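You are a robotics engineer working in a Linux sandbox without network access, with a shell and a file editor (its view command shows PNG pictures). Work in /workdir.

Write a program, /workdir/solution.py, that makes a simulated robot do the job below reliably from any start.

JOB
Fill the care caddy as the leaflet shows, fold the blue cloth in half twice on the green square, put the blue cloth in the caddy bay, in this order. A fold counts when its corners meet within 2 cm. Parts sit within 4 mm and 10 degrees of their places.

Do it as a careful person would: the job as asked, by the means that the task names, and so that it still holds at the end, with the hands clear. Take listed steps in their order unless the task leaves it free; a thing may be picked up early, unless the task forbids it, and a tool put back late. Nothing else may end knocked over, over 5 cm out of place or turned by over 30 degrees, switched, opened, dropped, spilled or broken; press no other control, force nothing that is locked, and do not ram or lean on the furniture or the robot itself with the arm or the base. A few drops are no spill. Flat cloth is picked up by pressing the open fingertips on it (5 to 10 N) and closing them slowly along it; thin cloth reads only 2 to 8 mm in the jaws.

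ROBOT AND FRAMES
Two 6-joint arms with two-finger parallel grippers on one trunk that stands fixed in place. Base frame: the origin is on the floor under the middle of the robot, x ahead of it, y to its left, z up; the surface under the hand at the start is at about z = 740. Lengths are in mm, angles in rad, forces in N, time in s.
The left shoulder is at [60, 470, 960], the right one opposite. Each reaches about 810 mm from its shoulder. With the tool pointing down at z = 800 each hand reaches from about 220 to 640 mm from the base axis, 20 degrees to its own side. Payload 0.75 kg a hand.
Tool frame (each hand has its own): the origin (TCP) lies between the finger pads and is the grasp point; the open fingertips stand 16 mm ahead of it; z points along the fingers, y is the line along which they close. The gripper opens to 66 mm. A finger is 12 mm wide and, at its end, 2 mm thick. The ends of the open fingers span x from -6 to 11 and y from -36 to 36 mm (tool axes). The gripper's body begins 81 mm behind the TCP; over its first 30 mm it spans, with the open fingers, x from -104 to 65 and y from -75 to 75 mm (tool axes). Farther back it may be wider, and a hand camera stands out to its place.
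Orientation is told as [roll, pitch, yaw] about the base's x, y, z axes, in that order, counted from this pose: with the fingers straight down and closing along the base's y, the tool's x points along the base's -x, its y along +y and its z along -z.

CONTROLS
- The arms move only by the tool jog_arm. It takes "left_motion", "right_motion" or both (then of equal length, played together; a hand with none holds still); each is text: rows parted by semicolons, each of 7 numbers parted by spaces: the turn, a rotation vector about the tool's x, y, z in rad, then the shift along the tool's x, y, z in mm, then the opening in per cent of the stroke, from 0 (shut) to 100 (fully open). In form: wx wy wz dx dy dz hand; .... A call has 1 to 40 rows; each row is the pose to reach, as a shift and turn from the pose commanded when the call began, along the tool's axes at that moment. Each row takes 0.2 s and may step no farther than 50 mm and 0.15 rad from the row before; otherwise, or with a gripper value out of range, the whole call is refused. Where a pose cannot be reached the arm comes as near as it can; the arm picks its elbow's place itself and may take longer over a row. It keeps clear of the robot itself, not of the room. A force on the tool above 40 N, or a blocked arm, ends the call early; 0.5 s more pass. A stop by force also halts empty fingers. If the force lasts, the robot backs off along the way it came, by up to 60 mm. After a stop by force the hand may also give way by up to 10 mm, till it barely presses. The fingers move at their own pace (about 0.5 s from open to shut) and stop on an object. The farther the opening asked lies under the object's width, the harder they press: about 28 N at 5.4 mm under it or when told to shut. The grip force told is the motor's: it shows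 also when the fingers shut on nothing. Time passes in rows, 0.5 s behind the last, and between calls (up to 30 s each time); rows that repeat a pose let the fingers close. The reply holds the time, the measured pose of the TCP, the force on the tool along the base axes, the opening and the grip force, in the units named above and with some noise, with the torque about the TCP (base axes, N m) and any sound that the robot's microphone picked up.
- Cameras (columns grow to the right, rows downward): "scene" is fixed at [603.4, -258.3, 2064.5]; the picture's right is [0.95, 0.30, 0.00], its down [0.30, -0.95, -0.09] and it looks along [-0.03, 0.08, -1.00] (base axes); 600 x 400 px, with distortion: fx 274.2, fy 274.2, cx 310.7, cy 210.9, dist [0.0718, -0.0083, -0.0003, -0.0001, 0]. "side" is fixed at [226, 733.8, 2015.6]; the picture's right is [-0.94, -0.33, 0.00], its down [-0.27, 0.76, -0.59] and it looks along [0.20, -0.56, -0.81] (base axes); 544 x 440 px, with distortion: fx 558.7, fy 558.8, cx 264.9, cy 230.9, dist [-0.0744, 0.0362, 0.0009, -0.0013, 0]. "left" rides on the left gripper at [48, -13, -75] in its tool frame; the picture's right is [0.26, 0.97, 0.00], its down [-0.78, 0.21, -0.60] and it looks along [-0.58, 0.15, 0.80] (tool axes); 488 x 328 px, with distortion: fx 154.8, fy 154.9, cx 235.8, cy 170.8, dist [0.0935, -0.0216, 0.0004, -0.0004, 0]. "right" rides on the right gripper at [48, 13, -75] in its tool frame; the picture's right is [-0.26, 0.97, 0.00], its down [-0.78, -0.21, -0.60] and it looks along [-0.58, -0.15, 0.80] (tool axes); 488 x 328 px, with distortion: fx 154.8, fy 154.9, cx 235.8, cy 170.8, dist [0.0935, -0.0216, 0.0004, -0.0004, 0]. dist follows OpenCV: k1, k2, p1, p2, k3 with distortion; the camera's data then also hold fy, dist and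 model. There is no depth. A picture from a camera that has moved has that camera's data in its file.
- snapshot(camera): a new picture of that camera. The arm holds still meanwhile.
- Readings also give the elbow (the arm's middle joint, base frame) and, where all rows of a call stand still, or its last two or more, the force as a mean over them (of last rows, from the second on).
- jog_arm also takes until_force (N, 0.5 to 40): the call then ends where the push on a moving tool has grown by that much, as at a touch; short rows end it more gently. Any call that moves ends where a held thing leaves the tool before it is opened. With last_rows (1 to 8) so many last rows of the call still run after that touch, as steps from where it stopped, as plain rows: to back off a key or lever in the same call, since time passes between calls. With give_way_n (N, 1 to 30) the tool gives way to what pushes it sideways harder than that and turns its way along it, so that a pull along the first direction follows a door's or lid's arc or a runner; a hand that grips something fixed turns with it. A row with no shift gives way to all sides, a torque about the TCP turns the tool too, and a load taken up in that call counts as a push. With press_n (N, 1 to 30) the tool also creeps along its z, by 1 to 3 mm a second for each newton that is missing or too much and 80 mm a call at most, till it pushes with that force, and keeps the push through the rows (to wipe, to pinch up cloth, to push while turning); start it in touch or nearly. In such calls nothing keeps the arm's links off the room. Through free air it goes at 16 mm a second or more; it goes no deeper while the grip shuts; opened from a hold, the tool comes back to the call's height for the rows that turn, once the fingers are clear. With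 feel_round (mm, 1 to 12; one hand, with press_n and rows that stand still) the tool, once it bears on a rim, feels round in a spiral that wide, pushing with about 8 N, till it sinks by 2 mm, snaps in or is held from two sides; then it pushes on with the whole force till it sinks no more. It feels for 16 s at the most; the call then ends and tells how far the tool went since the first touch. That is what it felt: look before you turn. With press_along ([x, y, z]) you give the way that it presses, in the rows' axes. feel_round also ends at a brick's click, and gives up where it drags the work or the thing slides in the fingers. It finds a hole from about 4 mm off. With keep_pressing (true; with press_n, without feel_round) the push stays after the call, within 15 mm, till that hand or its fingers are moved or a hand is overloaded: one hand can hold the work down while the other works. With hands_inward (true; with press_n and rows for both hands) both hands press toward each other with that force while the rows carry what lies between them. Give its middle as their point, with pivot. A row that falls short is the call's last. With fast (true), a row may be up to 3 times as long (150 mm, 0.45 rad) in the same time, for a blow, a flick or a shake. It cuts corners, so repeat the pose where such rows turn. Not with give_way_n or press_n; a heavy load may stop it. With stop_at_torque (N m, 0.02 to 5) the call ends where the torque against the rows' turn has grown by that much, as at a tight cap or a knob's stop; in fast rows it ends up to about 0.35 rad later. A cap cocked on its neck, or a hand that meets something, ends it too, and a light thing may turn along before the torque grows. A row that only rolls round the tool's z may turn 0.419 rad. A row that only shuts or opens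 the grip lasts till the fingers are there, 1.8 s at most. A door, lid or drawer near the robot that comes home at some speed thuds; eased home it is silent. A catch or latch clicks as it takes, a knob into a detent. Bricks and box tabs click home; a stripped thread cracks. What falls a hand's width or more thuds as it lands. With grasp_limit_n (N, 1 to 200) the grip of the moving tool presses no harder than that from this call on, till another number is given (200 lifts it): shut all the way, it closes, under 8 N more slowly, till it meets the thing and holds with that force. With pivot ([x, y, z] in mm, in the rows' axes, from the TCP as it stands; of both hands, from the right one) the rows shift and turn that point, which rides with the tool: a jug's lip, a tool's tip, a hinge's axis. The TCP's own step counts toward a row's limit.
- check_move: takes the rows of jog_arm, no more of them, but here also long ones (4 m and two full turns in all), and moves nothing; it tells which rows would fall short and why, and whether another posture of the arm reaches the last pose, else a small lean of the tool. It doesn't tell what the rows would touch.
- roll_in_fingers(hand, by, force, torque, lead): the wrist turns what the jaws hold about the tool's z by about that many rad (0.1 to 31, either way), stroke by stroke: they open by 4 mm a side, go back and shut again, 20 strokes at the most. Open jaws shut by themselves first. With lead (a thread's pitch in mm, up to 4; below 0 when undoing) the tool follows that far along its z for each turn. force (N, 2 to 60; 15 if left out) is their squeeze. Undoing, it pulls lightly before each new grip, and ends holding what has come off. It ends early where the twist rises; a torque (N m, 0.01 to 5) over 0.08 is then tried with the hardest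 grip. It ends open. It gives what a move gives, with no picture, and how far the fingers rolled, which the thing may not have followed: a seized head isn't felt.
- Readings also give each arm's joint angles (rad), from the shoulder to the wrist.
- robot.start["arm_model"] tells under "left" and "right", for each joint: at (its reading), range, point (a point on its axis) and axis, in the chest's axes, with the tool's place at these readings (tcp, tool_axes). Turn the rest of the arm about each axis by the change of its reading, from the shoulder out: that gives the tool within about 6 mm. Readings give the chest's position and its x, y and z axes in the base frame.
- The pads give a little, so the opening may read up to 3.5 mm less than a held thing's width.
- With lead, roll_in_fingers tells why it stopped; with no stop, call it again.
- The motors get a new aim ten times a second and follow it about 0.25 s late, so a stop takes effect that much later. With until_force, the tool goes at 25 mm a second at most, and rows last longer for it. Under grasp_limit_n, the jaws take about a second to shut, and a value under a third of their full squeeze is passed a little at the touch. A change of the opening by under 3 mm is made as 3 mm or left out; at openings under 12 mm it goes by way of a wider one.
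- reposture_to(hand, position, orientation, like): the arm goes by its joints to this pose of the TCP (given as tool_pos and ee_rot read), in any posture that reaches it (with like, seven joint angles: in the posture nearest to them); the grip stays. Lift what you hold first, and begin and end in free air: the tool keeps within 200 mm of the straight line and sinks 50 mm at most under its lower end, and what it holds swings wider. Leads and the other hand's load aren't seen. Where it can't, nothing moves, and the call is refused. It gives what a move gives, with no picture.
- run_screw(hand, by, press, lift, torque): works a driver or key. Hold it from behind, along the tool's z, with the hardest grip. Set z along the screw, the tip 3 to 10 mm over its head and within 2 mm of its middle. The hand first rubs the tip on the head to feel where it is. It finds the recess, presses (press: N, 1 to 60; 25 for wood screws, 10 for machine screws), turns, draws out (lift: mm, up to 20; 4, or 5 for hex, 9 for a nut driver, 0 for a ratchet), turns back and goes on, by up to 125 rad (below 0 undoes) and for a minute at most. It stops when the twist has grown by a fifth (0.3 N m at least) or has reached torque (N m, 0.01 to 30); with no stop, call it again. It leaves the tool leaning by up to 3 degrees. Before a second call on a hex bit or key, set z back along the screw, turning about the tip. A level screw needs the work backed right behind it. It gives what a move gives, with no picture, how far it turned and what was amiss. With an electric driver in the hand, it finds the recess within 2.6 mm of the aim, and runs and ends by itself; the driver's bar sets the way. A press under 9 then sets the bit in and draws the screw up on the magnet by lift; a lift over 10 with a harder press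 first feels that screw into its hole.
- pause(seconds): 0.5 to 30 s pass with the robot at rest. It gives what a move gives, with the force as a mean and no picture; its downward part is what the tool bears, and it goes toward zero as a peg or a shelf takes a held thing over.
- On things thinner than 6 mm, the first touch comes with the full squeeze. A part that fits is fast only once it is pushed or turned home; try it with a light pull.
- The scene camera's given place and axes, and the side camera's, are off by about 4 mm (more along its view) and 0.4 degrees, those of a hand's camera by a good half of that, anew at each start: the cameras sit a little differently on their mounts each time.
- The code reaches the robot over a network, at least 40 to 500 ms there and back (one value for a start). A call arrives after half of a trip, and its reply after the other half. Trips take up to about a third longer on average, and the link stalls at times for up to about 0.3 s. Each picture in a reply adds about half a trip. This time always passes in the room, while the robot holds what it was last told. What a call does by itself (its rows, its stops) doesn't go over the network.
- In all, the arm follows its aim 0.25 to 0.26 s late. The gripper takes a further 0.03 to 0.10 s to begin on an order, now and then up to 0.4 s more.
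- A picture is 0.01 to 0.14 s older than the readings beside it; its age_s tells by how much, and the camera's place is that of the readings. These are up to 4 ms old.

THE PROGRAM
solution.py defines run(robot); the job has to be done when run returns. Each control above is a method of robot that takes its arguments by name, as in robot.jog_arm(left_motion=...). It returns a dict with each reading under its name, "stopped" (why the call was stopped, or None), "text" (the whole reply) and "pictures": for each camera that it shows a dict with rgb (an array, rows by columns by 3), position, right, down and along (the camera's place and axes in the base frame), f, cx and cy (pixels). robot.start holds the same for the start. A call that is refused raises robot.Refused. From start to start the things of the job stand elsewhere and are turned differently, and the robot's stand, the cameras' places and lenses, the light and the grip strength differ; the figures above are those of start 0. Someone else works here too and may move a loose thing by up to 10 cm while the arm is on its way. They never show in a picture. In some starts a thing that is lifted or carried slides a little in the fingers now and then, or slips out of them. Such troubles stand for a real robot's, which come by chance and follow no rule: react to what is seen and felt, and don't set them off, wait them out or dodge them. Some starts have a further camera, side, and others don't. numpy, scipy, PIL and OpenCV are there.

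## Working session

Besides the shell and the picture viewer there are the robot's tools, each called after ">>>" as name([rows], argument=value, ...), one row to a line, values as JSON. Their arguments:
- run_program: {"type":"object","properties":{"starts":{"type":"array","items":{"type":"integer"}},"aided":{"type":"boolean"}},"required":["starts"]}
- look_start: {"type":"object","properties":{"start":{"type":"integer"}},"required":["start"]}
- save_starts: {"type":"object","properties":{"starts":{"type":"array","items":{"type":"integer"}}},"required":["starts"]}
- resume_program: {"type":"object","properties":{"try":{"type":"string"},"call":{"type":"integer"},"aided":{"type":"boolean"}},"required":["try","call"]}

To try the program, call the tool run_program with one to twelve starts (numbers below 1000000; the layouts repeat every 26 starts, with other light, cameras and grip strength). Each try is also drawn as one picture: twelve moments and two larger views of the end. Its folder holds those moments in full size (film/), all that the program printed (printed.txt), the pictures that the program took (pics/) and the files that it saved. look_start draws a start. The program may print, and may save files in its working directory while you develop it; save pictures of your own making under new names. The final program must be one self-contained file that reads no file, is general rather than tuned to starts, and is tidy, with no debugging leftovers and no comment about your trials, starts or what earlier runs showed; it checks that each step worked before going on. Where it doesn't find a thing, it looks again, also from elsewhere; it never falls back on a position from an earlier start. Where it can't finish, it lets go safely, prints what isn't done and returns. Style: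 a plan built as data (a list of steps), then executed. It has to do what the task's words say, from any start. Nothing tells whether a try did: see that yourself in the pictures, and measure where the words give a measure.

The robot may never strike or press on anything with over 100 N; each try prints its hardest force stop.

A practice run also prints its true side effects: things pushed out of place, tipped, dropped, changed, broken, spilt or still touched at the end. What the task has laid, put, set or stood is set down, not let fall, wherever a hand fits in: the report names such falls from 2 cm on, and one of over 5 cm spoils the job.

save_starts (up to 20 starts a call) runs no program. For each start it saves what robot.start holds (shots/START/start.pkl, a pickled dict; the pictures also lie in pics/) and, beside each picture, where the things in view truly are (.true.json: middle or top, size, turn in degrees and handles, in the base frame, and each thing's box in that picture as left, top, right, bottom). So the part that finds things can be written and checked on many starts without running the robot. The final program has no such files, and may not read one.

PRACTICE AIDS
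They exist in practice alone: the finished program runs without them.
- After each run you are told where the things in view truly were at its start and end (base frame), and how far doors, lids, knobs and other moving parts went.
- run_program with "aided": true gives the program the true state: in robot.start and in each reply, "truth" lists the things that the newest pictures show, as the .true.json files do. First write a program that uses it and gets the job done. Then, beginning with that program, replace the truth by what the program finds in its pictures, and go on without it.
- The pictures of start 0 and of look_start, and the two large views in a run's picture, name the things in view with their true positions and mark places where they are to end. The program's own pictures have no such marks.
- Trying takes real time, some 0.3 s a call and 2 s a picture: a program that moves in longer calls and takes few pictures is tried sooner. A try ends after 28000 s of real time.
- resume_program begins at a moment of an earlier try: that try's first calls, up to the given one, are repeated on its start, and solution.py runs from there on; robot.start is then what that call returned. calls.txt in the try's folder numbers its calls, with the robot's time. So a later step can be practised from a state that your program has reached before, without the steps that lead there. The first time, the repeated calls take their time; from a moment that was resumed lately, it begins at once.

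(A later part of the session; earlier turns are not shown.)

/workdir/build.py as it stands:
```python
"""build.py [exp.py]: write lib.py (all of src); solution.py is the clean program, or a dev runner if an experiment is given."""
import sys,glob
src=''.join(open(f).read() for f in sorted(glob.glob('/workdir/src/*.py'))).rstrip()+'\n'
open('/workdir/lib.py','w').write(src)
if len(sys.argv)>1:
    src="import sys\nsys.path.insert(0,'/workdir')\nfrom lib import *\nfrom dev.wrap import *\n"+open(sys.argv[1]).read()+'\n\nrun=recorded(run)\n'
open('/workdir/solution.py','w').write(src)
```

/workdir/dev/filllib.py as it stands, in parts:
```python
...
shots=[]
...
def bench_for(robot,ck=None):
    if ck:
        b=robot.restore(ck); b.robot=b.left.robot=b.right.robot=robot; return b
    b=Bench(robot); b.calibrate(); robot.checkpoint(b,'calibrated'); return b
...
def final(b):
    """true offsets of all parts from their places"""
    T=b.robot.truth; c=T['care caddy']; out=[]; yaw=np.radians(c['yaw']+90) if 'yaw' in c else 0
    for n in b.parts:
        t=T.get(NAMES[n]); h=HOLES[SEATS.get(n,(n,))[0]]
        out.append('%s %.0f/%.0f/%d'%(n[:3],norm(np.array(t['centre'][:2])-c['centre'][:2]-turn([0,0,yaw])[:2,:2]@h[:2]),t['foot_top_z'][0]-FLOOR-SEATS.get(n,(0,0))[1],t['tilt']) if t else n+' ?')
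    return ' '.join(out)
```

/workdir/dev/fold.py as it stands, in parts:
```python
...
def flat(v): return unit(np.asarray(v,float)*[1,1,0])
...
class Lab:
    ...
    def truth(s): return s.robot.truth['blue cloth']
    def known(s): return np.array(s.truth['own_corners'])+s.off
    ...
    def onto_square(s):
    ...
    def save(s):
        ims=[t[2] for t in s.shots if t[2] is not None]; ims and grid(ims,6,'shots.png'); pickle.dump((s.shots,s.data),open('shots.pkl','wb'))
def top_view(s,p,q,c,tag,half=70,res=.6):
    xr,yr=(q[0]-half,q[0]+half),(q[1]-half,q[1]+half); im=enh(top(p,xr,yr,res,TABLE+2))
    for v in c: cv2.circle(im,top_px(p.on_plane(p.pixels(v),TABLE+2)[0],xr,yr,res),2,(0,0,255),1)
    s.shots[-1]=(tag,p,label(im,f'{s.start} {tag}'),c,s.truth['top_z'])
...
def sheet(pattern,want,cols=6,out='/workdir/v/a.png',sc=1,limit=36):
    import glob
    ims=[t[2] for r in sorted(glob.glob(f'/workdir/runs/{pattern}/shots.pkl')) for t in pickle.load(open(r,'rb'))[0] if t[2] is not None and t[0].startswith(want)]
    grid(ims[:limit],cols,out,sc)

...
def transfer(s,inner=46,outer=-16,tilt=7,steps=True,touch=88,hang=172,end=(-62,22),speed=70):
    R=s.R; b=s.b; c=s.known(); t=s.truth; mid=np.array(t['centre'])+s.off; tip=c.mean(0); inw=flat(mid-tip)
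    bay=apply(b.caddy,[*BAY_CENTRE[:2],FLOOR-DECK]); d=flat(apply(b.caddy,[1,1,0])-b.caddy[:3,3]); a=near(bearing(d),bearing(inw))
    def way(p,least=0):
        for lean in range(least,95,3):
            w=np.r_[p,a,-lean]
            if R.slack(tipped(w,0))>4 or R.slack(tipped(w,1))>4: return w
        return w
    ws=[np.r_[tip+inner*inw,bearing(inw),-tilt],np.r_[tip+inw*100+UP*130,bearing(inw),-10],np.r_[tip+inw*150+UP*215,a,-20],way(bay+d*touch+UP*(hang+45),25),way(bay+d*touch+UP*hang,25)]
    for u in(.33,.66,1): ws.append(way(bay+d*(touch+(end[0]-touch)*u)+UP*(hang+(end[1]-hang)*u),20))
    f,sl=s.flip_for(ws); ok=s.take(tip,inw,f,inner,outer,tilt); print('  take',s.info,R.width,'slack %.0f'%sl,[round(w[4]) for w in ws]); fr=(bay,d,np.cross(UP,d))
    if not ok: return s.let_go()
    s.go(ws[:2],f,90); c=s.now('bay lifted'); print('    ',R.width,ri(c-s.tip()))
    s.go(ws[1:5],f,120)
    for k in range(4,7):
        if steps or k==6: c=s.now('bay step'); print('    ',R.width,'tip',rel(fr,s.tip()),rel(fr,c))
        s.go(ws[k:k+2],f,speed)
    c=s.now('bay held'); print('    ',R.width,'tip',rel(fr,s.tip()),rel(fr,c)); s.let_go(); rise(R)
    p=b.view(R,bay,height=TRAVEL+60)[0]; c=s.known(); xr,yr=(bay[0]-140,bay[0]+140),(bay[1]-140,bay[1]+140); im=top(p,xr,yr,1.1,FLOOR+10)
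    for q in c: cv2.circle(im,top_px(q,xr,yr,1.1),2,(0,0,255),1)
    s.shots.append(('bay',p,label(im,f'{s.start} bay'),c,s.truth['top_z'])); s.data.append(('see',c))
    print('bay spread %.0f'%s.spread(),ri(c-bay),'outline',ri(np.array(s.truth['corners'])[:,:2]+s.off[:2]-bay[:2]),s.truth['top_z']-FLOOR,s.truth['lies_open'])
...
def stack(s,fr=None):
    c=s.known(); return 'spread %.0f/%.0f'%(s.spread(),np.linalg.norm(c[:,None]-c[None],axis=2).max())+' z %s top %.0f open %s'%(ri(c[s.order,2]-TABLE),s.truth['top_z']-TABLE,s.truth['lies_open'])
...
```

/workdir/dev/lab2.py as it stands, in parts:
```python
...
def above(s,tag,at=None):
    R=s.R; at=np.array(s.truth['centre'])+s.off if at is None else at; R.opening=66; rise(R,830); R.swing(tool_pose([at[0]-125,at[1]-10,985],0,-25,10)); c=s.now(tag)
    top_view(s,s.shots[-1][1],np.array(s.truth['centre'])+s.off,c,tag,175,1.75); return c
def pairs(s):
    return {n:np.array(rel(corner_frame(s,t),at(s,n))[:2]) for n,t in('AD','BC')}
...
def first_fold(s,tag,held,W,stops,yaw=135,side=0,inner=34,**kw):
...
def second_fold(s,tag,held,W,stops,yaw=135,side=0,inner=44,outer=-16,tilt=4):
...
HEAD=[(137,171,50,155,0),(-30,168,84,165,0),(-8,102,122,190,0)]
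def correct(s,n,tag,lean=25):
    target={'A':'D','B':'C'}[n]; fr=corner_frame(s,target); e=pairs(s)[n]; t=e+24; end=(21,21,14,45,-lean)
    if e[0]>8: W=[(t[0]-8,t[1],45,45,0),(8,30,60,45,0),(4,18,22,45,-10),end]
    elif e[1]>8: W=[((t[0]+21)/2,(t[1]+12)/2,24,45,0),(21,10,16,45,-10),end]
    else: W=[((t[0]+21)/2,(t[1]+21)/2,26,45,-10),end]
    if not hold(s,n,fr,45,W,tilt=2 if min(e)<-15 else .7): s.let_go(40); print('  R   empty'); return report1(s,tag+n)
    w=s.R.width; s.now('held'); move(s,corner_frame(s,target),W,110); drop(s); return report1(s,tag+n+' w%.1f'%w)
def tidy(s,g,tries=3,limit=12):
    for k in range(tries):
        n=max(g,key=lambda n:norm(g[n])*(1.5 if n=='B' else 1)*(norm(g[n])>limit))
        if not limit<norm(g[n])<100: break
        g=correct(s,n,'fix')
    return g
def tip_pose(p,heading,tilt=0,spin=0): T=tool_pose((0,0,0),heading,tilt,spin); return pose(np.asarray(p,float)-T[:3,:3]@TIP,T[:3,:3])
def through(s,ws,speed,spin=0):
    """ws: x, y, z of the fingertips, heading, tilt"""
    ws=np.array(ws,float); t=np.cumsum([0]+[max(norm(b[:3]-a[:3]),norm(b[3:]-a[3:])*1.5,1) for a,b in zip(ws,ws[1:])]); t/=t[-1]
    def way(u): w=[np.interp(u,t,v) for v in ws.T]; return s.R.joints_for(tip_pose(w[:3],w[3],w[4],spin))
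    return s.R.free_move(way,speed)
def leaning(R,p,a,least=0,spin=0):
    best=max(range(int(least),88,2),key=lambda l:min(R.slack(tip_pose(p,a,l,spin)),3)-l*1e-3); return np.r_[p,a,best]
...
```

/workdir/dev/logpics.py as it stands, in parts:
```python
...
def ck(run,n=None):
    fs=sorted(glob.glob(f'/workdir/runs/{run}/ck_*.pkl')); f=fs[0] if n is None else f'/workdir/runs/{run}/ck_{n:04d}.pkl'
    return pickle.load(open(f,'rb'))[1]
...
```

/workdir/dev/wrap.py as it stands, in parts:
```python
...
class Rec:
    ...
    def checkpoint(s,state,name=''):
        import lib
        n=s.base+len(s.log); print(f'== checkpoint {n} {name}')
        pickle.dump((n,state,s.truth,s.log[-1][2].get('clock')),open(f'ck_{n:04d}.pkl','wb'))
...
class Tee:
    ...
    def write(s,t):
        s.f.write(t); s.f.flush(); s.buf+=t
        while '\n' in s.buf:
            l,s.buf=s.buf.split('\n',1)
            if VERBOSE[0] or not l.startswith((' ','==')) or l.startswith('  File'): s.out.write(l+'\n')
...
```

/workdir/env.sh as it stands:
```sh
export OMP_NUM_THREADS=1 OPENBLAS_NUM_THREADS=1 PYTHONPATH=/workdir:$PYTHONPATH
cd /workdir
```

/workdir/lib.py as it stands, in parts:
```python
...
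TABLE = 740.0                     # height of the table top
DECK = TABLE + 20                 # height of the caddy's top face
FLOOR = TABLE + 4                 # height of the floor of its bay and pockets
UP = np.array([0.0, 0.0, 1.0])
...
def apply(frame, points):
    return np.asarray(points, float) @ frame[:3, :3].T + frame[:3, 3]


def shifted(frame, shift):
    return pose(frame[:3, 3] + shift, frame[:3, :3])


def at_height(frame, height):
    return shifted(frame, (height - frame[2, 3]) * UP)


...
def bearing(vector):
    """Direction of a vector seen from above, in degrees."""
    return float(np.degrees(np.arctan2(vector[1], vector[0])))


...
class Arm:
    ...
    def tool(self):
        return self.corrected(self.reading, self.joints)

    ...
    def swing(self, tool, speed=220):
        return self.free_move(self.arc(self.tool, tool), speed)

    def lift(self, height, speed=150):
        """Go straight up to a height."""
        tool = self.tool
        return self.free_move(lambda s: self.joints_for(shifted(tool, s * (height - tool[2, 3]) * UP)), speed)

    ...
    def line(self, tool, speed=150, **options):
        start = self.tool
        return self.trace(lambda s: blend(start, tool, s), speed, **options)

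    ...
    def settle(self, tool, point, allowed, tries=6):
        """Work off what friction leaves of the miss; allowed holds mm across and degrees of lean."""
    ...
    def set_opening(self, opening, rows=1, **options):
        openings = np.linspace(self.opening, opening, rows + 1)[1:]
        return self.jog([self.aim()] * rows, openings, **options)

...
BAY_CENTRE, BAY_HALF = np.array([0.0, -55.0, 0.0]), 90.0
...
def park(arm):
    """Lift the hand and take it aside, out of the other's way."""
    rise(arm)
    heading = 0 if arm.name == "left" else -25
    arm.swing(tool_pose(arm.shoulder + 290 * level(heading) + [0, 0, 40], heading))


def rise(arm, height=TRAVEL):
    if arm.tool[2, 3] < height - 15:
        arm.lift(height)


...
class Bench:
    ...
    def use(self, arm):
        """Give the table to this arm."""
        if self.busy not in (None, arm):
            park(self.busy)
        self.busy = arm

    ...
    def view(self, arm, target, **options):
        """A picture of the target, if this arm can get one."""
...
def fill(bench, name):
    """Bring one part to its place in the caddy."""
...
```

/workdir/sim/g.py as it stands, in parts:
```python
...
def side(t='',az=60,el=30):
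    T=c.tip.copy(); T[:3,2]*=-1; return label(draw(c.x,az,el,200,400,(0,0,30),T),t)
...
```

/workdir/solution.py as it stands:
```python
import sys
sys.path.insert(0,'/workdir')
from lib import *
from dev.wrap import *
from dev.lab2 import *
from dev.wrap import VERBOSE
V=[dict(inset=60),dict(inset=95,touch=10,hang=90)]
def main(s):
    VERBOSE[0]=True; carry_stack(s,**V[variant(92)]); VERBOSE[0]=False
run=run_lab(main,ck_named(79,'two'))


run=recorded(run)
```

>>> resume_program(try="079_start44", call=73, aided=true)

```text
start 44: the program ran to its end; ended at 256 s after 19 calls; force stops 0; side effects: none; picture: runs/092_start44/film.png
truly, at the start (base frame, mm): grease tub middle [316.0, 222.0, 764.0], turned -99.0 degrees; oil bottle middle [379.0, -41.0, 785.0], turned 152.0 degrees; red nozzle brush middle [286.0, -123.0, 793.0], turned -121.0 degrees; yellow nozzle brush middle [343.0, -230.0, 793.0], turned -63.0 degrees; purple nozzle brush middle [282.0, -62.0, 793.0], turned -103.0 degrees; grease tub lid middle [363.0, 36.0, 746.0], turned 99.0 degrees; oil bottle cap middle [374.0, 186.0, 749.0], turned 131.0 degrees; blue cloth middle [495.0, -223.0, 741.0], its own corners [[364.0, -64.0, 741.0], [336.0, -344.0, 741.0], [618.0, -376.0, 741.0], [645.0, -97.0, 743.0]], 100% lying open; green square top [577.0, -565.0, 740.0], turned 90.0 degrees; caddy bay top [512.0, 50.0, 744.0], turned 90.0 degrees; care caddy middle [512.0, 105.0, 750.0], turned -90.0 degrees
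truly, at the end (base frame, mm): grease tub middle [316.0, 222.0, 764.0], turned -99.0 degrees; oil bottle middle [379.0, -41.0, 785.0], turned 152.0 degrees; red nozzle brush middle [286.0, -123.0, 793.0], turned -121.0 degrees; yellow nozzle brush middle [343.0, -230.0, 793.0], turned -63.0 degrees; purple nozzle brush middle [282.0, -62.0, 793.0], turned -103.0 degrees; grease tub lid middle [363.0, 36.0, 746.0], turned 99.0 degrees; oil bottle cap middle [374.0, 186.0, 749.0], turned 131.0 degrees; blue cloth middle [502.0, 51.0, 761.0], its own corners [[438.0, -24.0, 747.0], [502.0, 13.0, 745.0], [466.0, -7.0, 745.0], [445.0, -31.0, 759.0]], 24% lying open; green square top [577.0, -565.0, 740.0], turned 90.0 degrees; caddy bay top [512.0, 50.0, 744.0], turned 90.0 degrees; care caddy middle [512.0, 105.0, 750.0], turned -90.0 degrees; caddy leaflet middle [858.0, 16.0, 873.0], turned -87.0 degrees
truly, parts that move: white spares box right front ear turns from 90 (shut) to 0 (open) degrees: -0 at the start, -0 to -0 on the way, -0 at the end
grip z 5 w 3.6 [[-35, -45, 22], [-41, -43, 10], [-32, -45, -4], [-41, -41, -4]]
leans [0, 5, 15, 25, 51, 50, 38, 26, 20] ['29', '72', '101', '15', '5', '7', '8', '4', '12']
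 w 3.6 tip [59, 1, 164] [[10, -21, 131], [15, -11, 123], [41, -15, 121], [66, 20, 12]] far [159, 28, 157]
 w 3.6 tip [60, 0, 130] [[11, -21, 96], [16, -12, 88], [42, -16, 86], [31, 0, 5]] far [153, 33, 112]
 w 3.6 tip [27, 0, 96] [[-27, -21, 73], [-25, -11, 65], [0, -15, 57], [-15, -8, 5]] far [129, 25, 75]
 w 3.6 tip [-7, 1, 63] [[-65, -21, 49], [-63, -10, 42], [-40, -14, 29], [-17, -13, 5]] far [112, 15, 70]
 w 3.6 tip [-42, -2, 20] [[-102, -22, 17], [-102, -9, 7], [-73, -11, 5], [-31, -25, 5]] far [77, 10, 51]
bay spread 74/74 z [19, 7, 5, 5] top 58 open 0.24 [[-64, -83, 15], [-71, -76, 3], [-43, -59, 1], [-7, -39, 1]] outline [[-65, 48], [-64, -83], [49, -68], [47, 68]]
```

>>> resume_program(try="079_start44", call=73, aided=true)

```text
start 44: the program ran to its end; ended at 262 s after 19 calls; force stops 0; side effects: none; picture: runs/093_start44/film.png
truly, at the start (base frame, mm): grease tub middle [316.0, 222.0, 764.0], turned -99.0 degrees; oil bottle middle [379.0, -41.0, 785.0], turned 152.0 degrees; red nozzle brush middle [286.0, -123.0, 793.0], turned -121.0 degrees; yellow nozzle brush middle [343.0, -230.0, 793.0], turned -63.0 degrees; purple nozzle brush middle [282.0, -62.0, 793.0], turned -103.0 degrees; grease tub lid middle [363.0, 36.0, 746.0], turned 99.0 degrees; oil bottle cap middle [374.0, 186.0, 749.0], turned 131.0 degrees; blue cloth middle [495.0, -223.0, 741.0], its own corners [[364.0, -64.0, 741.0], [336.0, -344.0, 741.0], [618.0, -376.0, 741.0], [645.0, -97.0, 743.0]], 100% lying open; green square top [577.0, -565.0, 740.0], turned 90.0 degrees; caddy bay top [512.0, 50.0, 744.0], turned 90.0 degrees; care caddy middle [512.0, 105.0, 750.0], turned -90.0 degrees
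truly, at the end (base frame, mm): grease tub middle [316.0, 222.0, 764.0], turned -99.0 degrees; oil bottle middle [379.0, -41.0, 785.0], turned 152.0 degrees; red nozzle brush middle [286.0, -123.0, 793.0], turned -121.0 degrees; yellow nozzle brush middle [343.0, -230.0, 793.0], turned -63.0 degrees; purple nozzle brush middle [282.0, -62.0, 793.0], turned -103.0 degrees; grease tub lid middle [363.0, 36.0, 746.0], turned 99.0 degrees; oil bottle cap middle [374.0, 186.0, 749.0], turned 131.0 degrees; blue cloth middle [515.0, 66.0, 764.0], its own corners [[431.0, -12.0, 746.0], [509.0, 65.0, 745.0], [483.0, 12.0, 745.0], [465.0, 31.0, 745.0]], 23% lying open; green square top [577.0, -565.0, 740.0], turned 90.0 degrees; caddy bay top [512.0, 50.0, 744.0], turned 90.0 degrees; care caddy middle [512.0, 105.0, 750.0], turned -90.0 degrees; caddy leaflet middle [858.0, 16.0, 873.0], turned -87.0 degrees
truly, parts that move: white spares box right front ear turns from 90 (shut) to 0 (open) degrees: -0 at the start, -0 to -0 on the way, -0 at the end
grip z 4 w 3.4 [[-75, -55, 19], [-77, -29, 39], [-76, -69, -3], [-65, -68, -3]]
leans [0, 5, 15, 25, 33, 32, 30, 28, 28] ['35', '76', '102', '73', '3', '5', '6', '4', '3']
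 w 3.2 tip [6, 0, 132] [[-48, 12, 54], [-54, -6, 68], [-44, -18, 43], [11, 6, 5]] far [88, 6, 152]
 w 3.2 tip [13, 1, 97] [[-42, 13, 19], [-47, -4, 31], [-38, -15, 8], [9, 8, 5]] far [93, 5, 123]
 w 3.2 tip [6, 0, 72] [[-48, 16, 5], [-59, -4, 10], [-48, -2, 5], [9, 8, 5]] far [86, -45, 13]
 w 3.2 tip [1, 0, 52] [[-47, 17, 5], [-75, 8, 5], [-47, -1, 5], [9, 8, 5]] far [84, -45, 14]
 w 3.2 tip [-5, 0, 29] [[-46, 17, 5], [-91, 21, 5], [-49, -9, 5], [9, 9, 5]] far [78, -35, 5]
bay spread 110/110 z [5, 6, 5, 5] top 76 open 0.23 [[-44, -21, 1], [-78, -64, 2], [-26, -40, 1], [0, 13, 1]] outline [[-78, -64], [41, -61], [81, 31], [-22, 84]]
```

```bash
cd /workdir; . ./env.sh; python -c "
from dev.lab2 import *
sheet('09[23]_*',('p','bay'),6,sc=.8)"
```

```text
(no output)
```

View /workdir/v/a.png

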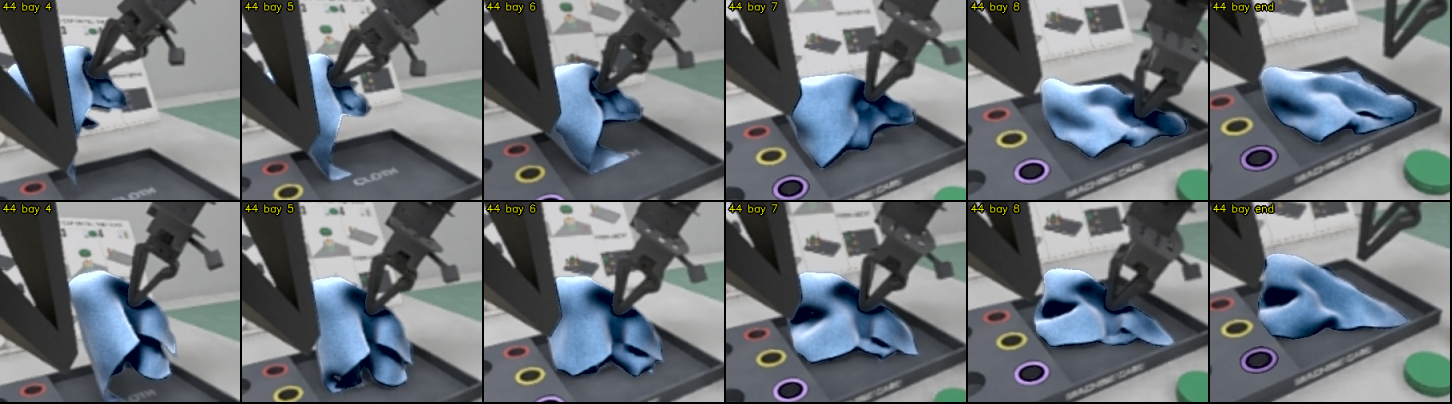

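```bash
cd /workdir; cat exp/fill1.py; cat src/65_filling.py; sed -n '/^def views/,$p' src/40_calibration.py | head -150
```

```text
from dev.filllib import *
def run(robot):
    b=bench_for(robot)
    for n,p in b.parts.items():
        if n=='cap' and p.pose is None: print('SKIP cap'); continue
        fill(b,n); robot.checkpoint(b,n)
    b.view(b.left,apply(b.caddy,[0,80,0])); print(final(b))
# ---------------------------------------------------------------- moving parts

def travel(arm, tool, blocks, load=np.zeros((0, 3)), speed=200):
    """Go to a pose: straight up, across at the least height that is clear of the blocks, and straight down."""
    points, start = np.vstack([hand_points(max(arm.opening, arm.width)), load]), arm.tool
    for height in np.arange(max(start[2, 3], tool[2, 3]), TRAVEL + 160, 12):
        way = arm.arc(at_height(start, height), at_height(tool, height))
        swept = np.array([apply(arm.true_pose(way(s)), points) for s in np.linspace(0, 1, 25)])
        if swept[..., 2].min() > TABLE + 25 and clearance(swept, blocks) > 14:
            break
    else:
        height = max(start[2, 3], tool[2, 3], TRAVEL + 40)
    arrived = height < start[2, 3] + 2 or arm.lift(height, 0.6 * speed)
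    arrived = arrived and arm.swing(at_height(tool, height), speed)
    if not (arrived and (height < tool[2, 3] + 2 or arm.lift(tool[2, 3], 0.6 * speed))):
        raise Trouble(f"the {arm.name} arm was stopped: {arm.reply['stopped'] or 'out of reach'}")


def refit(part, frame, picture, spread, axes=np.eye(3)):
    """The part's pose near this one in a close picture, and how well the picture agrees with it."""
    frame, _ = fit(part.edges, frame, [picture], spread, (8, 5, 3, 2, 1.5), axes)
    score = agreement(part, frame, [picture])
    print("   refit %s %.2f" % (part.name, score))
    return frame, score


def pick(bench, move):
    """Take the part as planned, after a look from above and one between the fingers; returns its pose in the tool."""
    arm, part, tool = move.arm, move.part, move.pick
    bench.use(arm)
    top = TABLE + (part.height if part.upright else 2 * part.radius)
    rise_by = max(top + 30 - apply(tool, FINGERTIP * UP)[2], 60)
    eye = (apply(tool, arm.mount[:3, 3]) - part.middle()) * [1, 1, 0]
    back = unit(eye) * max(-0.5 * rise_by * unit(eye) @ tool[:3, 2], 55 - norm(eye), 0) * (top > TABLE + 60)
    arm.opening = move.opening
    travel(arm, shifted(tool, rise_by * UP + back), bench.blocks())
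    for spread in (7.0, 2.5):
        picture = arm.look()
        seen, score = refit(part, part.pose, picture, resting_spread(part.pose, spread))
        if score < 0.4 or norm(part.middle(seen) - part.middle()) > 2 * spread:
            raise Trouble(f"the {part.name} is not where it was")
        if not part.upright and right_way_round(part, seen, [picture]) < -0.4:
            raise Trouble(f"the {part.name} lies the other way round")
        tool, part.pose = carried(tool, part.pose, seen, part.grip * UP), seen
        if spread > 5:
            if norm(back) > 8:
                arm.swing(shifted(tool, rise_by * UP), 100)
            arm.line(shifted(tool, 10 * UP), 80)
    arm.settle(tool, FINGERTIP * UP, (2.0, 2.0), tries=3)
    arm.lower(shifted(tool, UP), FINGERTIP * UP, (1.0, 2.0), step=5)
    held = inverse(arm.tool) @ part.pose
    print("   before closing", (arm.tool - tool)[:3, 3])
    arm.set_opening(0)
    print("   width", arm.width)
    if not holding(arm, part):
        arm.set_opening(move.opening)
        raise Trouble(f"the fingers did not close on the {part.name}")
    axis = held[:3, 2] * [1, 0, 1]
    return carried(held, held, pose(part.middle(held) * [1, 0, 1] - part.grip * unit(axis),
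                                    np.c_[np.zeros((3, 2)), unit(axis)]))


def holding(arm, part):
    return arm.opening == 0 and 2 * part.radius - 6 < arm.width < 2 * part.radius + 3


def in_hand(part, held, picture):
    """The held part's pose in the tool as the picture shows it, even if it has slid or turned between the fingers."""
    axes, expected = picture.tool[:3, :3], picture.tool @ held
    seen, score = refit(part, expected, picture, (1.5, 0.3, 0.7, 0.5, 3, 0.5), axes)
    for slide in (0, 5, 10) if score < 0.55 else ():
        other, better = refit(part, shifted(expected, -slide * UP), picture, (4, 0.3, 5, 0.5, 12, 0.5), axes)
        if better > score + 0.12:
            seen, score = other, better - 0.11
    print("   in hand", (inverse(picture.tool) @ seen - held)[:3, 3], np.degrees(turn_vector(inverse(picture.tool) @ seen @ inverse(held))))
    return inverse(picture.tool) @ seen if score > 0.3 else held


def carry(bench, arm, part, held, tool):
    """Take the held part through the air to this pose of the tool."""
    load = apply(held, np.vstack([part.radius * circle(8) + height * UP for height in np.linspace(0, part.height, 5)]))
    travel(arm, tool, bench.blocks(part), load, 160)
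    arm.settle(tool, held[:3, 3], (2.5, 2.0), tries=2)
    if not holding(arm, part):
        raise Trouble(f"the {part.name} slipped out of the fingers")


def let_go(arm, part):
    arm.snapped = False
    arm.line(arm.tool, 50)
    arm.set_opening(2 * (part.radius + RELEASE_GAP), 2)
    arm.lift(arm.tool[2, 3] + 35, 70)


def set_down(bench, arm, part, held, tool, goal):
    """Set the held part down on the table, holding it much as at that pose of the tool."""
    carry(bench, arm, part, held, shifted(carried(tool, tool @ held, goal), 16 * UP))
    held = in_hand(part, held, arm.look())
    arm.lower(shifted(carried(tool, tool @ held, goal), -12 * UP), held[:3, 3], (3.0, 2.0))
    let_go(arm, part)
    part.pose, score = refit(part, goal, arm.look(), resting_spread(goal, 5))
    DEBUG(bench, arm, part, None, goal)
    if score < 0.4:
        raise Trouble(f"the {part.name} is not where it was set down")


def insert(bench, move, held):
    """Lower the held part into its pocket, or press it on until it snaps; try anew where it meets the rim."""
    arm, part, pushed = move.arm, move.part, move.part.name in SEATS
    depth = bench.parts[SEATS[part.name][0]].height - SEATS[part.name][1] if pushed else DECK - FLOOR
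    carry(bench, arm, part, held, shifted(carried(move.place, move.place @ held, move.goal), (depth + 14) * UP))
    for attempt in range(7):
        picture = arm.look()
        held = in_hand(part, held, picture)
        goal = bench.sight_caddy(picture) @ inverse(bench.caddy) @ bench.goal(part)
        tool, foot, allowed = carried(move.place, move.place @ held, goal), held[:3, 3], (0.6, 2.0)

        def short():
            return (arm.tool @ held - goal)[2, 3]

        arm.lower(shifted(tool, (depth + 5) * UP), foot, allowed)
        print("   settled", arm.settle(tool, foot, allowed, tries=4), (arm.tool @ held - goal)[:3, 3])
        arm.lower(shifted(tool, -12 * UP), foot, allowed)
        print("   lowered", (arm.tool @ held - goal)[:3, 3], arm.force)
        if attempt >= 4 and short() > 0.65 * depth:
            arm.set_opening(0, 2, press_n=5, feel_round=4, press_along=list(-arm.tool[2, :3].round(4)))
            print("FELT", (arm.tool @ held - goal)[:3, 3], arm.force)
        if pushed and (short() < 0.65 * depth or attempt >= 2):
            arm.lower(shifted(tool, -12 * UP), foot, allowed, push=17 + 2 * attempt)
            print("   pushed", (arm.tool @ held - goal)[:3, 3], arm.force)
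        if not holding(arm, part):
            raise Trouble(f"the {part.name} slipped out of the fingers")
        if arm.snapped or (short() < depth / 2 and (not pushed or attempt >= 3)):
            break
        print("RETRY", part.name, (arm.tool @ held - goal)[:3, 3])
        DEBUG(bench, arm, part, held, goal)
        arm.lift(tool[2, 3] + depth + 16, 60)
    else:
        raise Trouble(f"the {part.name} does not go into its place")
    let_go(arm, part)
    part.pose, part.home = bench.goal(part), True
    seen, score = refit(part, part.pose, arm.look(), (2, 2, 2, 2, 2, 0))
    print("   seen", (seen - goal)[:3, 3], np.degrees(np.arccos(min(seen[2, 2], 1))))
    DEBUG(bench, arm, part, None, goal)


def make_move(bench, move):
    """Carry out a move; if it fails with the part still in hand, put that back where it was."""
    arm, part = move.arm, move.part
    held = pick(bench, move)
    origin, tool = part.pose, arm.tool
    try:
        if norm(move.goal - bench.goal(part)) < 1:
            insert(bench, move, held)
        else:
            set_down(bench, arm, part, held, move.place, move.goal)
    except Trouble:
        if holding(arm, part):
            set_down(bench, arm, part, held, tool, origin)
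        raise


def fill(bench, name):
    """Bring one part to its place in the caddy."""
    part = bench.parts[name]
    for _ in range(9):
        try:
            if part.pose is None:
                bench.survey(part)
                REPORT(bench)
            if part.pose is None:
                raise Trouble(f"the {name} is not to be seen")
            move = next_move(bench, part)
            print("  move", move.part.name, move.arm.name, "cost %.0f" % move.cost, move.goal[:3, 3], "tilt %.0f" % np.degrees(np.arccos(min(1, -move.place[2, 2]))))
            make_move(bench, move)
            if part.home:
                return
        except Trouble as trouble:
            print(f"looking again, since {trouble}")
            part.pose = None
    raise Trouble(f"the {name} could not be brought to its place")


def DEBUG(*args):
    pass


def REPORT(*args):
    pass


def views(arm, target, blocks, spins, gazes, heights):
    """Poses from which the hand's camera looks down on the target, gaze degrees beside the tool's axis."""
    for swing, tilt, spin, gaze, height in itertools.product((-25, 0, 25), (-20, -5, 10, 25, 40), spins, gazes, heights):
        tool = tool_pose((0, 0, 0), arm.heading_to(target) + swing, tilt, spin)
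        sight = tool[:3, :3] @ turn([0, -np.radians(gaze), 0])[:, 2]
        eye = apply(tool, arm.mount[:3, 3])
        tool = shifted(tool, target - (target[2] - height - eye[2]) / min(sight[2], -0.01) * sight - eye)
        joints = arm.joints_for(tool)
        if (sight[2] < -0.6 and tool[0, 3] > 290 and arm.slack(tool) > 5 and abs(joints[3]) < 1.25
                and clearance(apply(tool, np.vstack([HAND_POINTS, [0, 0, FINGERTIP]])), blocks) > 45):
            yield tool, joints, sight


def unlike_views(arm, target, count, blocks):
    """Some views of the target from postures as unlike as can be."""
    options = [(joints * [4, 2, 2, 2, 1.5, 1], tool) for tool, joints, _ in
               views(arm, target, blocks, range(-120, 121, 30), (5, 28), (TRAVEL, TRAVEL + 70))]
    chosen = sorted(options, key=lambda option: abs(option[0][3]) + abs(option[0][5]))[:1]
    while 0 < len(chosen) < min(count, len(options)):
        chosen.append(max(options, key=lambda option: min(norm(option[0] - c[0]) for c in chosen)))
    return [tool for _, tool in sorted(chosen, key=lambda option: option[0][5])]


def best_view(arm, target, blocks, height=TRAVEL + 30, sight=(0.2, 0, -1), gazes=(15,)):
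    """The view of the target that comes nearest to the wanted line of sight, if there is any."""
    options = [(np.degrees(np.arccos(min(has @ unit(sight), 1))) + 8 * abs(joints[3]) + 5 * abs(joints[5]), tool)
               for tool, joints, has in views(arm, target, blocks, range(-90, 91, 30), gazes, (height,))]
    return min(options, key=lambda option: option[0])[1] if options else None


def park(arm):
    """Lift the hand and take it aside, out of the other's way."""
    rise(arm)
    heading = 0 if arm.name == "left" else -25
    arm.swing(tool_pose(arm.shoulder + 290 * level(heading) + [0, 0, 40], heading))


def rise(arm, height=TRAVEL):
    if arm.tool[2, 3] < height - 15:
        arm.lift(height)


def calibrate(robot, left, right):
    """Look at the caddy and the square from many sides until the arms' errors are known."""
    pictures = [Picture(data, {"left": left, "right": right}.get(name))
                for name, data in robot.start["pictures"].items()]
    park(right)
    caddy = square = None
    for y in (200, 50, 350, -50, None):
        score, found = max(map(find_caddy, pictures), key=lambda result: result[0])
        caddy = found[0] if score > 0.08 else None
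        square = find_square(pictures)
        if y is None or (caddy is not None and square is not None):
            break
        left.swing(tool_pose([380, y, TRAVEL + 70], -20))
        pictures += [left.look(), right.look(), Picture(robot.snapshot(camera="scene")["pictures"]["scene"])]
    if caddy is None or square is None:
        raise Trouble("the caddy or the green square is not to be seen")
    calibration = Calibration((left, right), caddy, square)
    holes = apply(caddy, [0, 80, 0])
    corners = sorted(apply(square, [(x, y, 0) for x in (-260, 260) for y in (-260, 260)]),
                     key=lambda corner: corner[0])[:2]
    for arm, targets in ((left, [(holes, 7)]), (right, [(apply(caddy, [0, 20, 0]), 4)] + [(corner, 3) for corner in corners])):
        pictures = []
        for target, count in targets:
            for tool in unlike_views(arm, target, count, ROBOT_BLOCKS + [leaflet_block(caddy)]):
                arm.swing(tool)
                pictures.append(arm.look())
        park(arm)
        find_mount(arm, pictures)
        for picture in pictures:
            calibration.add(picture)
    calibration.balance()
    shares = calibration.refine()
    print(f" calibrated on {len(calibration.pictures)} pictures;",
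          ", ".join(f"{share:.0%} of the {arm.name} camera's edges fit" for arm, share in shares.items()))
    calibration.rings = []
    return calibration
```

```bash
cd /workdir; cat dev/filllib.py | head -40; cat >> dev/lab2.py <<'E'
def down(T): return list(-T[2,:3].round(4))
def bear(s,T,W,force):
    R=s.R; R.opening=W; rise(R,830); R.swing(at_height(T,max(T[2,3]+35,815))); R.line(T,90); R.settle(T,TIP,(2.5,.6),3); R.set_opening(W,8,press_n=force,press_along=down(T))
def stack_pose(s):
    c=s.known(); out=np.array(s.truth['corners'])+s.off; mid=out.mean(0)*[1,1,0]+UP*TABLE; return mid,flat(mid-c.mean(0))
def bay_frame(s):
    b=s.b; d=flat(apply(b.caddy,[1,1,0])-b.caddy[:3,3]); return apply(b.caddy,[*BAY_CENTRE[:2],FLOOR-DECK]),d,np.cross(UP,d)
def shove(s,p,q,a,b,z=14,force=5):
    """press at p with the closing line across bearing a, end at q across bearing b"""
    R=s.R; lean=max(leaning(R,np.r_[r[:2],TABLE+6],h)[4] for r,h in((p,a),(q,b)))
    bear(s,tip_pose(np.r_[p[:2],TABLE+z],a,lean),60,force); T=tip_pose(np.r_[q[:2],s.tip()[2]],b,lean); R.line(T,60,press_n=force,press_along=down(T)); R.lift(R.tool[2,3]+60,100); return lean
def bay_report(s,tag):
    R=s.R; bay=bay_frame(s)[0]; rise(R,860); R.opening=66; R.swing(tip_pose(leaning(R,bay+[-90,-90,170],47,10)[:3],47,25,10)); c=s.now(tag); p=s.shots[-1][1]
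    top_view(s,p,bay,c,tag,150,1.5); print('  R',tag,stack(s),str(ri(c[s.order]-bay)).replace(' ',''),'outline',str(ri(np.array(s.truth['corners'])[:,:2]+s.off[:2]-bay[:2])).replace(' ',''))
def drag_stack(s,tag,inset=52,lift=45,first=False,most=40):
    R=s.R; bay,d,e=bay_frame(s); a=bearing(d); mid,inw=stack_pose(s)
    if first:
        goal=bay+[-135,-215,0]; shove(s,mid+25*inw,goal+25*d,bearing(inw),a); R.lift(860); s.now('bay entry'); mid,inw=stack_pose(s); print('  R   entry',stack(s),ri(mid-goal)[:2],'%.0f'%bearing(inw))
    g=mid+inset*inw; a0=bearing(inw); l0=leaning(R,g+UP*6,a0)[4]; T=tip_pose(g+UP*26,a0,l0); bear(s,T,64,8); R.set_opening(0,12,press_n=8,press_along=down(T)); w=R.width
    end=next(u for u in range(inset+3,-60,-5) if leaning(R,bay+u*d+UP*16,a)[4]<=most); side=bay+[-120,-150,0]
    pts=[g+inw*20+UP*lift]+([] if first else [np.r_[side[0]-25,side[1]-60,TABLE+lift]])+[side+UP*(lift+8),bay-40*d+UP*(lift+4),bay+(end-20)*d+UP*(lift-8),bay+end*d+UP*16]
    ws=[np.r_[s.tip(),a0,l0]]+[leaning(R,p,a) for p in pts]
    for u,v in zip(ws[1:],ws[2:]): v[4]=max(u[4],v[4])
    through(s,ws,90); c=s.now('bay held'); print('  R   w',w,R.width,'end',end,'lean',ws[-1][4],stack(s)); R.set_opening(60,4); R.line(shifted(R.tool,-50*R.tool[:3,2]+UP*30),80); bay_report(s,tag)
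def centre_stack(s,tries=2):
    for k in range(tries):
        bay,d,e=bay_frame(s); mid,inw=stack_pose(s); off=(bay-mid)*[1,1,0]; yaw=bearing(d)-bearing(inw)
        if np.abs(off).max()<10 and abs(yaw)<9: break
        lean=shove(s,mid+10*inw,bay+10*d,bearing(inw),bearing(d),z=24); bay_report(s,'bay shoved %s %.0f lean %d'%(ri(off)[:2],yaw,lean))
def pat(s,tag):
    mid,inw=stack_pose(s); q=s.known().mean(0)+14*inw; bear(s,tip_pose(np.r_[q[:2],TABLE+24],bearing(inw)),10,5); s.R.lift(800,100); above(s,tag); print('  R',tag,stack(s))
def filled(f):
    def run(robot):
        from dev.filllib import bench_for,final
        b=bench_for(robot)
        for n in b.parts:
            if n=='cap' and b.parts[n].pose is None: print('SKIP cap'); continue
            fill(b,n)
        b.view(b.left,apply(b.caddy,[0,80,0])); print('  R',final(b)); b.use(b.right); park(b.left); robot.snapshot(camera='scene')
        off=(b.square[:3,3]-robot.truth['green square']['top'])*[1,1,0]; robot.checkpoint((b,off,None),'filled'); import glob
        lab=Lab(robot,sorted(glob.glob('ck_*.pkl'))[-1]); robot.base=0
        try: f(lab)
        finally: lab.save()
    return run
E
python - <<'E'
import re
t=open('/workdir/dev/lab2.py').read()
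t=t.replace("else: W=[((t[0]+21)/2,(t[1]+21)/2,26,45,-10),end]","elif e[0]<min(pairs(s)['B' if n=='A' else 'A'][0]-14,-16): W=[(50,30,62,45,0),(30,22,36,45,-10),end]\n    else: W=[(25,24,20,45,-10),(48,24,20,45,-15),end]")
open('/workdir/dev/lab2.py','w').write(t)
E
cat > exp/b3.py <<'E'
from dev.lab2 import *
END=[(0,35,55,220,0),(0,22,22,222,10),(20,21,14,225,25)]
N2=HEAD+[(-4,20,24,220,0),(122,119,169,210,0),(35,34,80,220,0)]+END
W2=[[210,60,90,145],[130,110,100,165],[50,100,80,195],[35,50,60,215],[22,22,22,225,15]]
W4=[[210,60,90,145],[130,110,100,165],[50,100,80,195],[32,45,58,215],[18,14,24,225,15],[22,20,16,225,28]]
ST=[1,6,0,2,4,5,7,8,10,12,13,14]
def main(s):
    k=ST.index(s.start); s.onto_square()
    g=first_fold(s,'one','A',N2,[]); s.ck('one'); g=tidy(s,g); s.ck('tidy')
    if max(map(norm,g.values()))>35: return
    second_fold(s,'two W%d'%(2+2*(k%2)),'AD',[W2,W4][k%2],[4]); s.ck('two')
    if k%4<2: pat(s,'pat')
    drag_stack(s,'bay T%d'%(k%3),**[dict(),dict(first=True),dict(lift=70)][k%3]); s.ck('bay'); centre_stack(s)
run=filled(main)
E
. ./env.sh; python build.py exp/b3.py; python -c "import solution"
```

```text
from dev.view import *
import lib,pickle
NAMES={'tub':'grease tub','lid':'grease tub lid','bottle':'oil bottle','cap':'oil bottle cap','red':'red nozzle brush','yellow':'yellow nozzle brush','purple':'purple nozzle brush'}
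def true_rel(robot,part):
    t=robot.truth.get(NAMES[part.name]); c=robot.truth['care caddy']
    if not t: return 'no truth'
    h=HOLES[SEATS.get(part.name,(part.name,))[0]]
    return 'TRUE %s foot %s tilt %s'%(np.array(t['centre'][:2])-c['centre'][:2]-h[:2],t['foot_top_z'],t['tilt'])
def debug(bench,arm,part,held,goal):
    p=arm.look(); print('     ',true_rel(bench.robot,part)); F=p.tool@held if held is not None else part.pose
    im=bgr(p); e=part.edges(apply(inverse(F),p.eye)).moved(F); c=caddy_edges(apply(inverse(bench.caddy),p.eye)).moved(bench.caddy)
    for pts,col in((e.points,(0,0,255)),(c.points,(0,255,255))):
        for u,v in p.pixels(pts): cv2.circle(im,(int(round(u)),int(round(v))),0,col,-1)
    shots.append(label(im[:260,70:400].copy(),part.name)); grid(shots,5,'shots.png')
shots=[]
lib.DEBUG=debug
def bench_for(robot,ck=None):
    if ck:
        b=robot.restore(ck); b.robot=b.left.robot=b.right.robot=robot; return b
    b=Bench(robot); b.calibrate(); robot.checkpoint(b,'calibrated'); return b
def errors(b):
    out=[]
    for n,p in b.parts.items():
        t=b.robot.truth.get(NAMES[n])
        out.append(n[:3]+(' ?' if p.pose is None else ' %.1f'%norm(apply(p.pose,UP*p.height/2)-from_truth(b,b.robot.truth,t['centre'])) if t else ' ghost'))
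    return ' '.join(out)
lib.REPORT=lambda b: print('  survey',errors(b))
def final(b):
    """true offsets of all parts from their places"""
    T=b.robot.truth; c=T['care caddy']; out=[]; yaw=np.radians(c['yaw']+90) if 'yaw' in c else 0
    for n in b.parts:
        t=T.get(NAMES[n]); h=HOLES[SEATS.get(n,(n,))[0]]
        out.append('%s %.0f/%.0f/%d'%(n[:3],norm(np.array(t['centre'][:2])-c['centre'][:2]-turn([0,0,yaw])[:2,:2]@h[:2]),t['foot_top_z'][0]-FLOOR-SEATS.get(n,(0,0))[1],t['tilt']) if t else n+' ?')
    return ' '.join(out)
```

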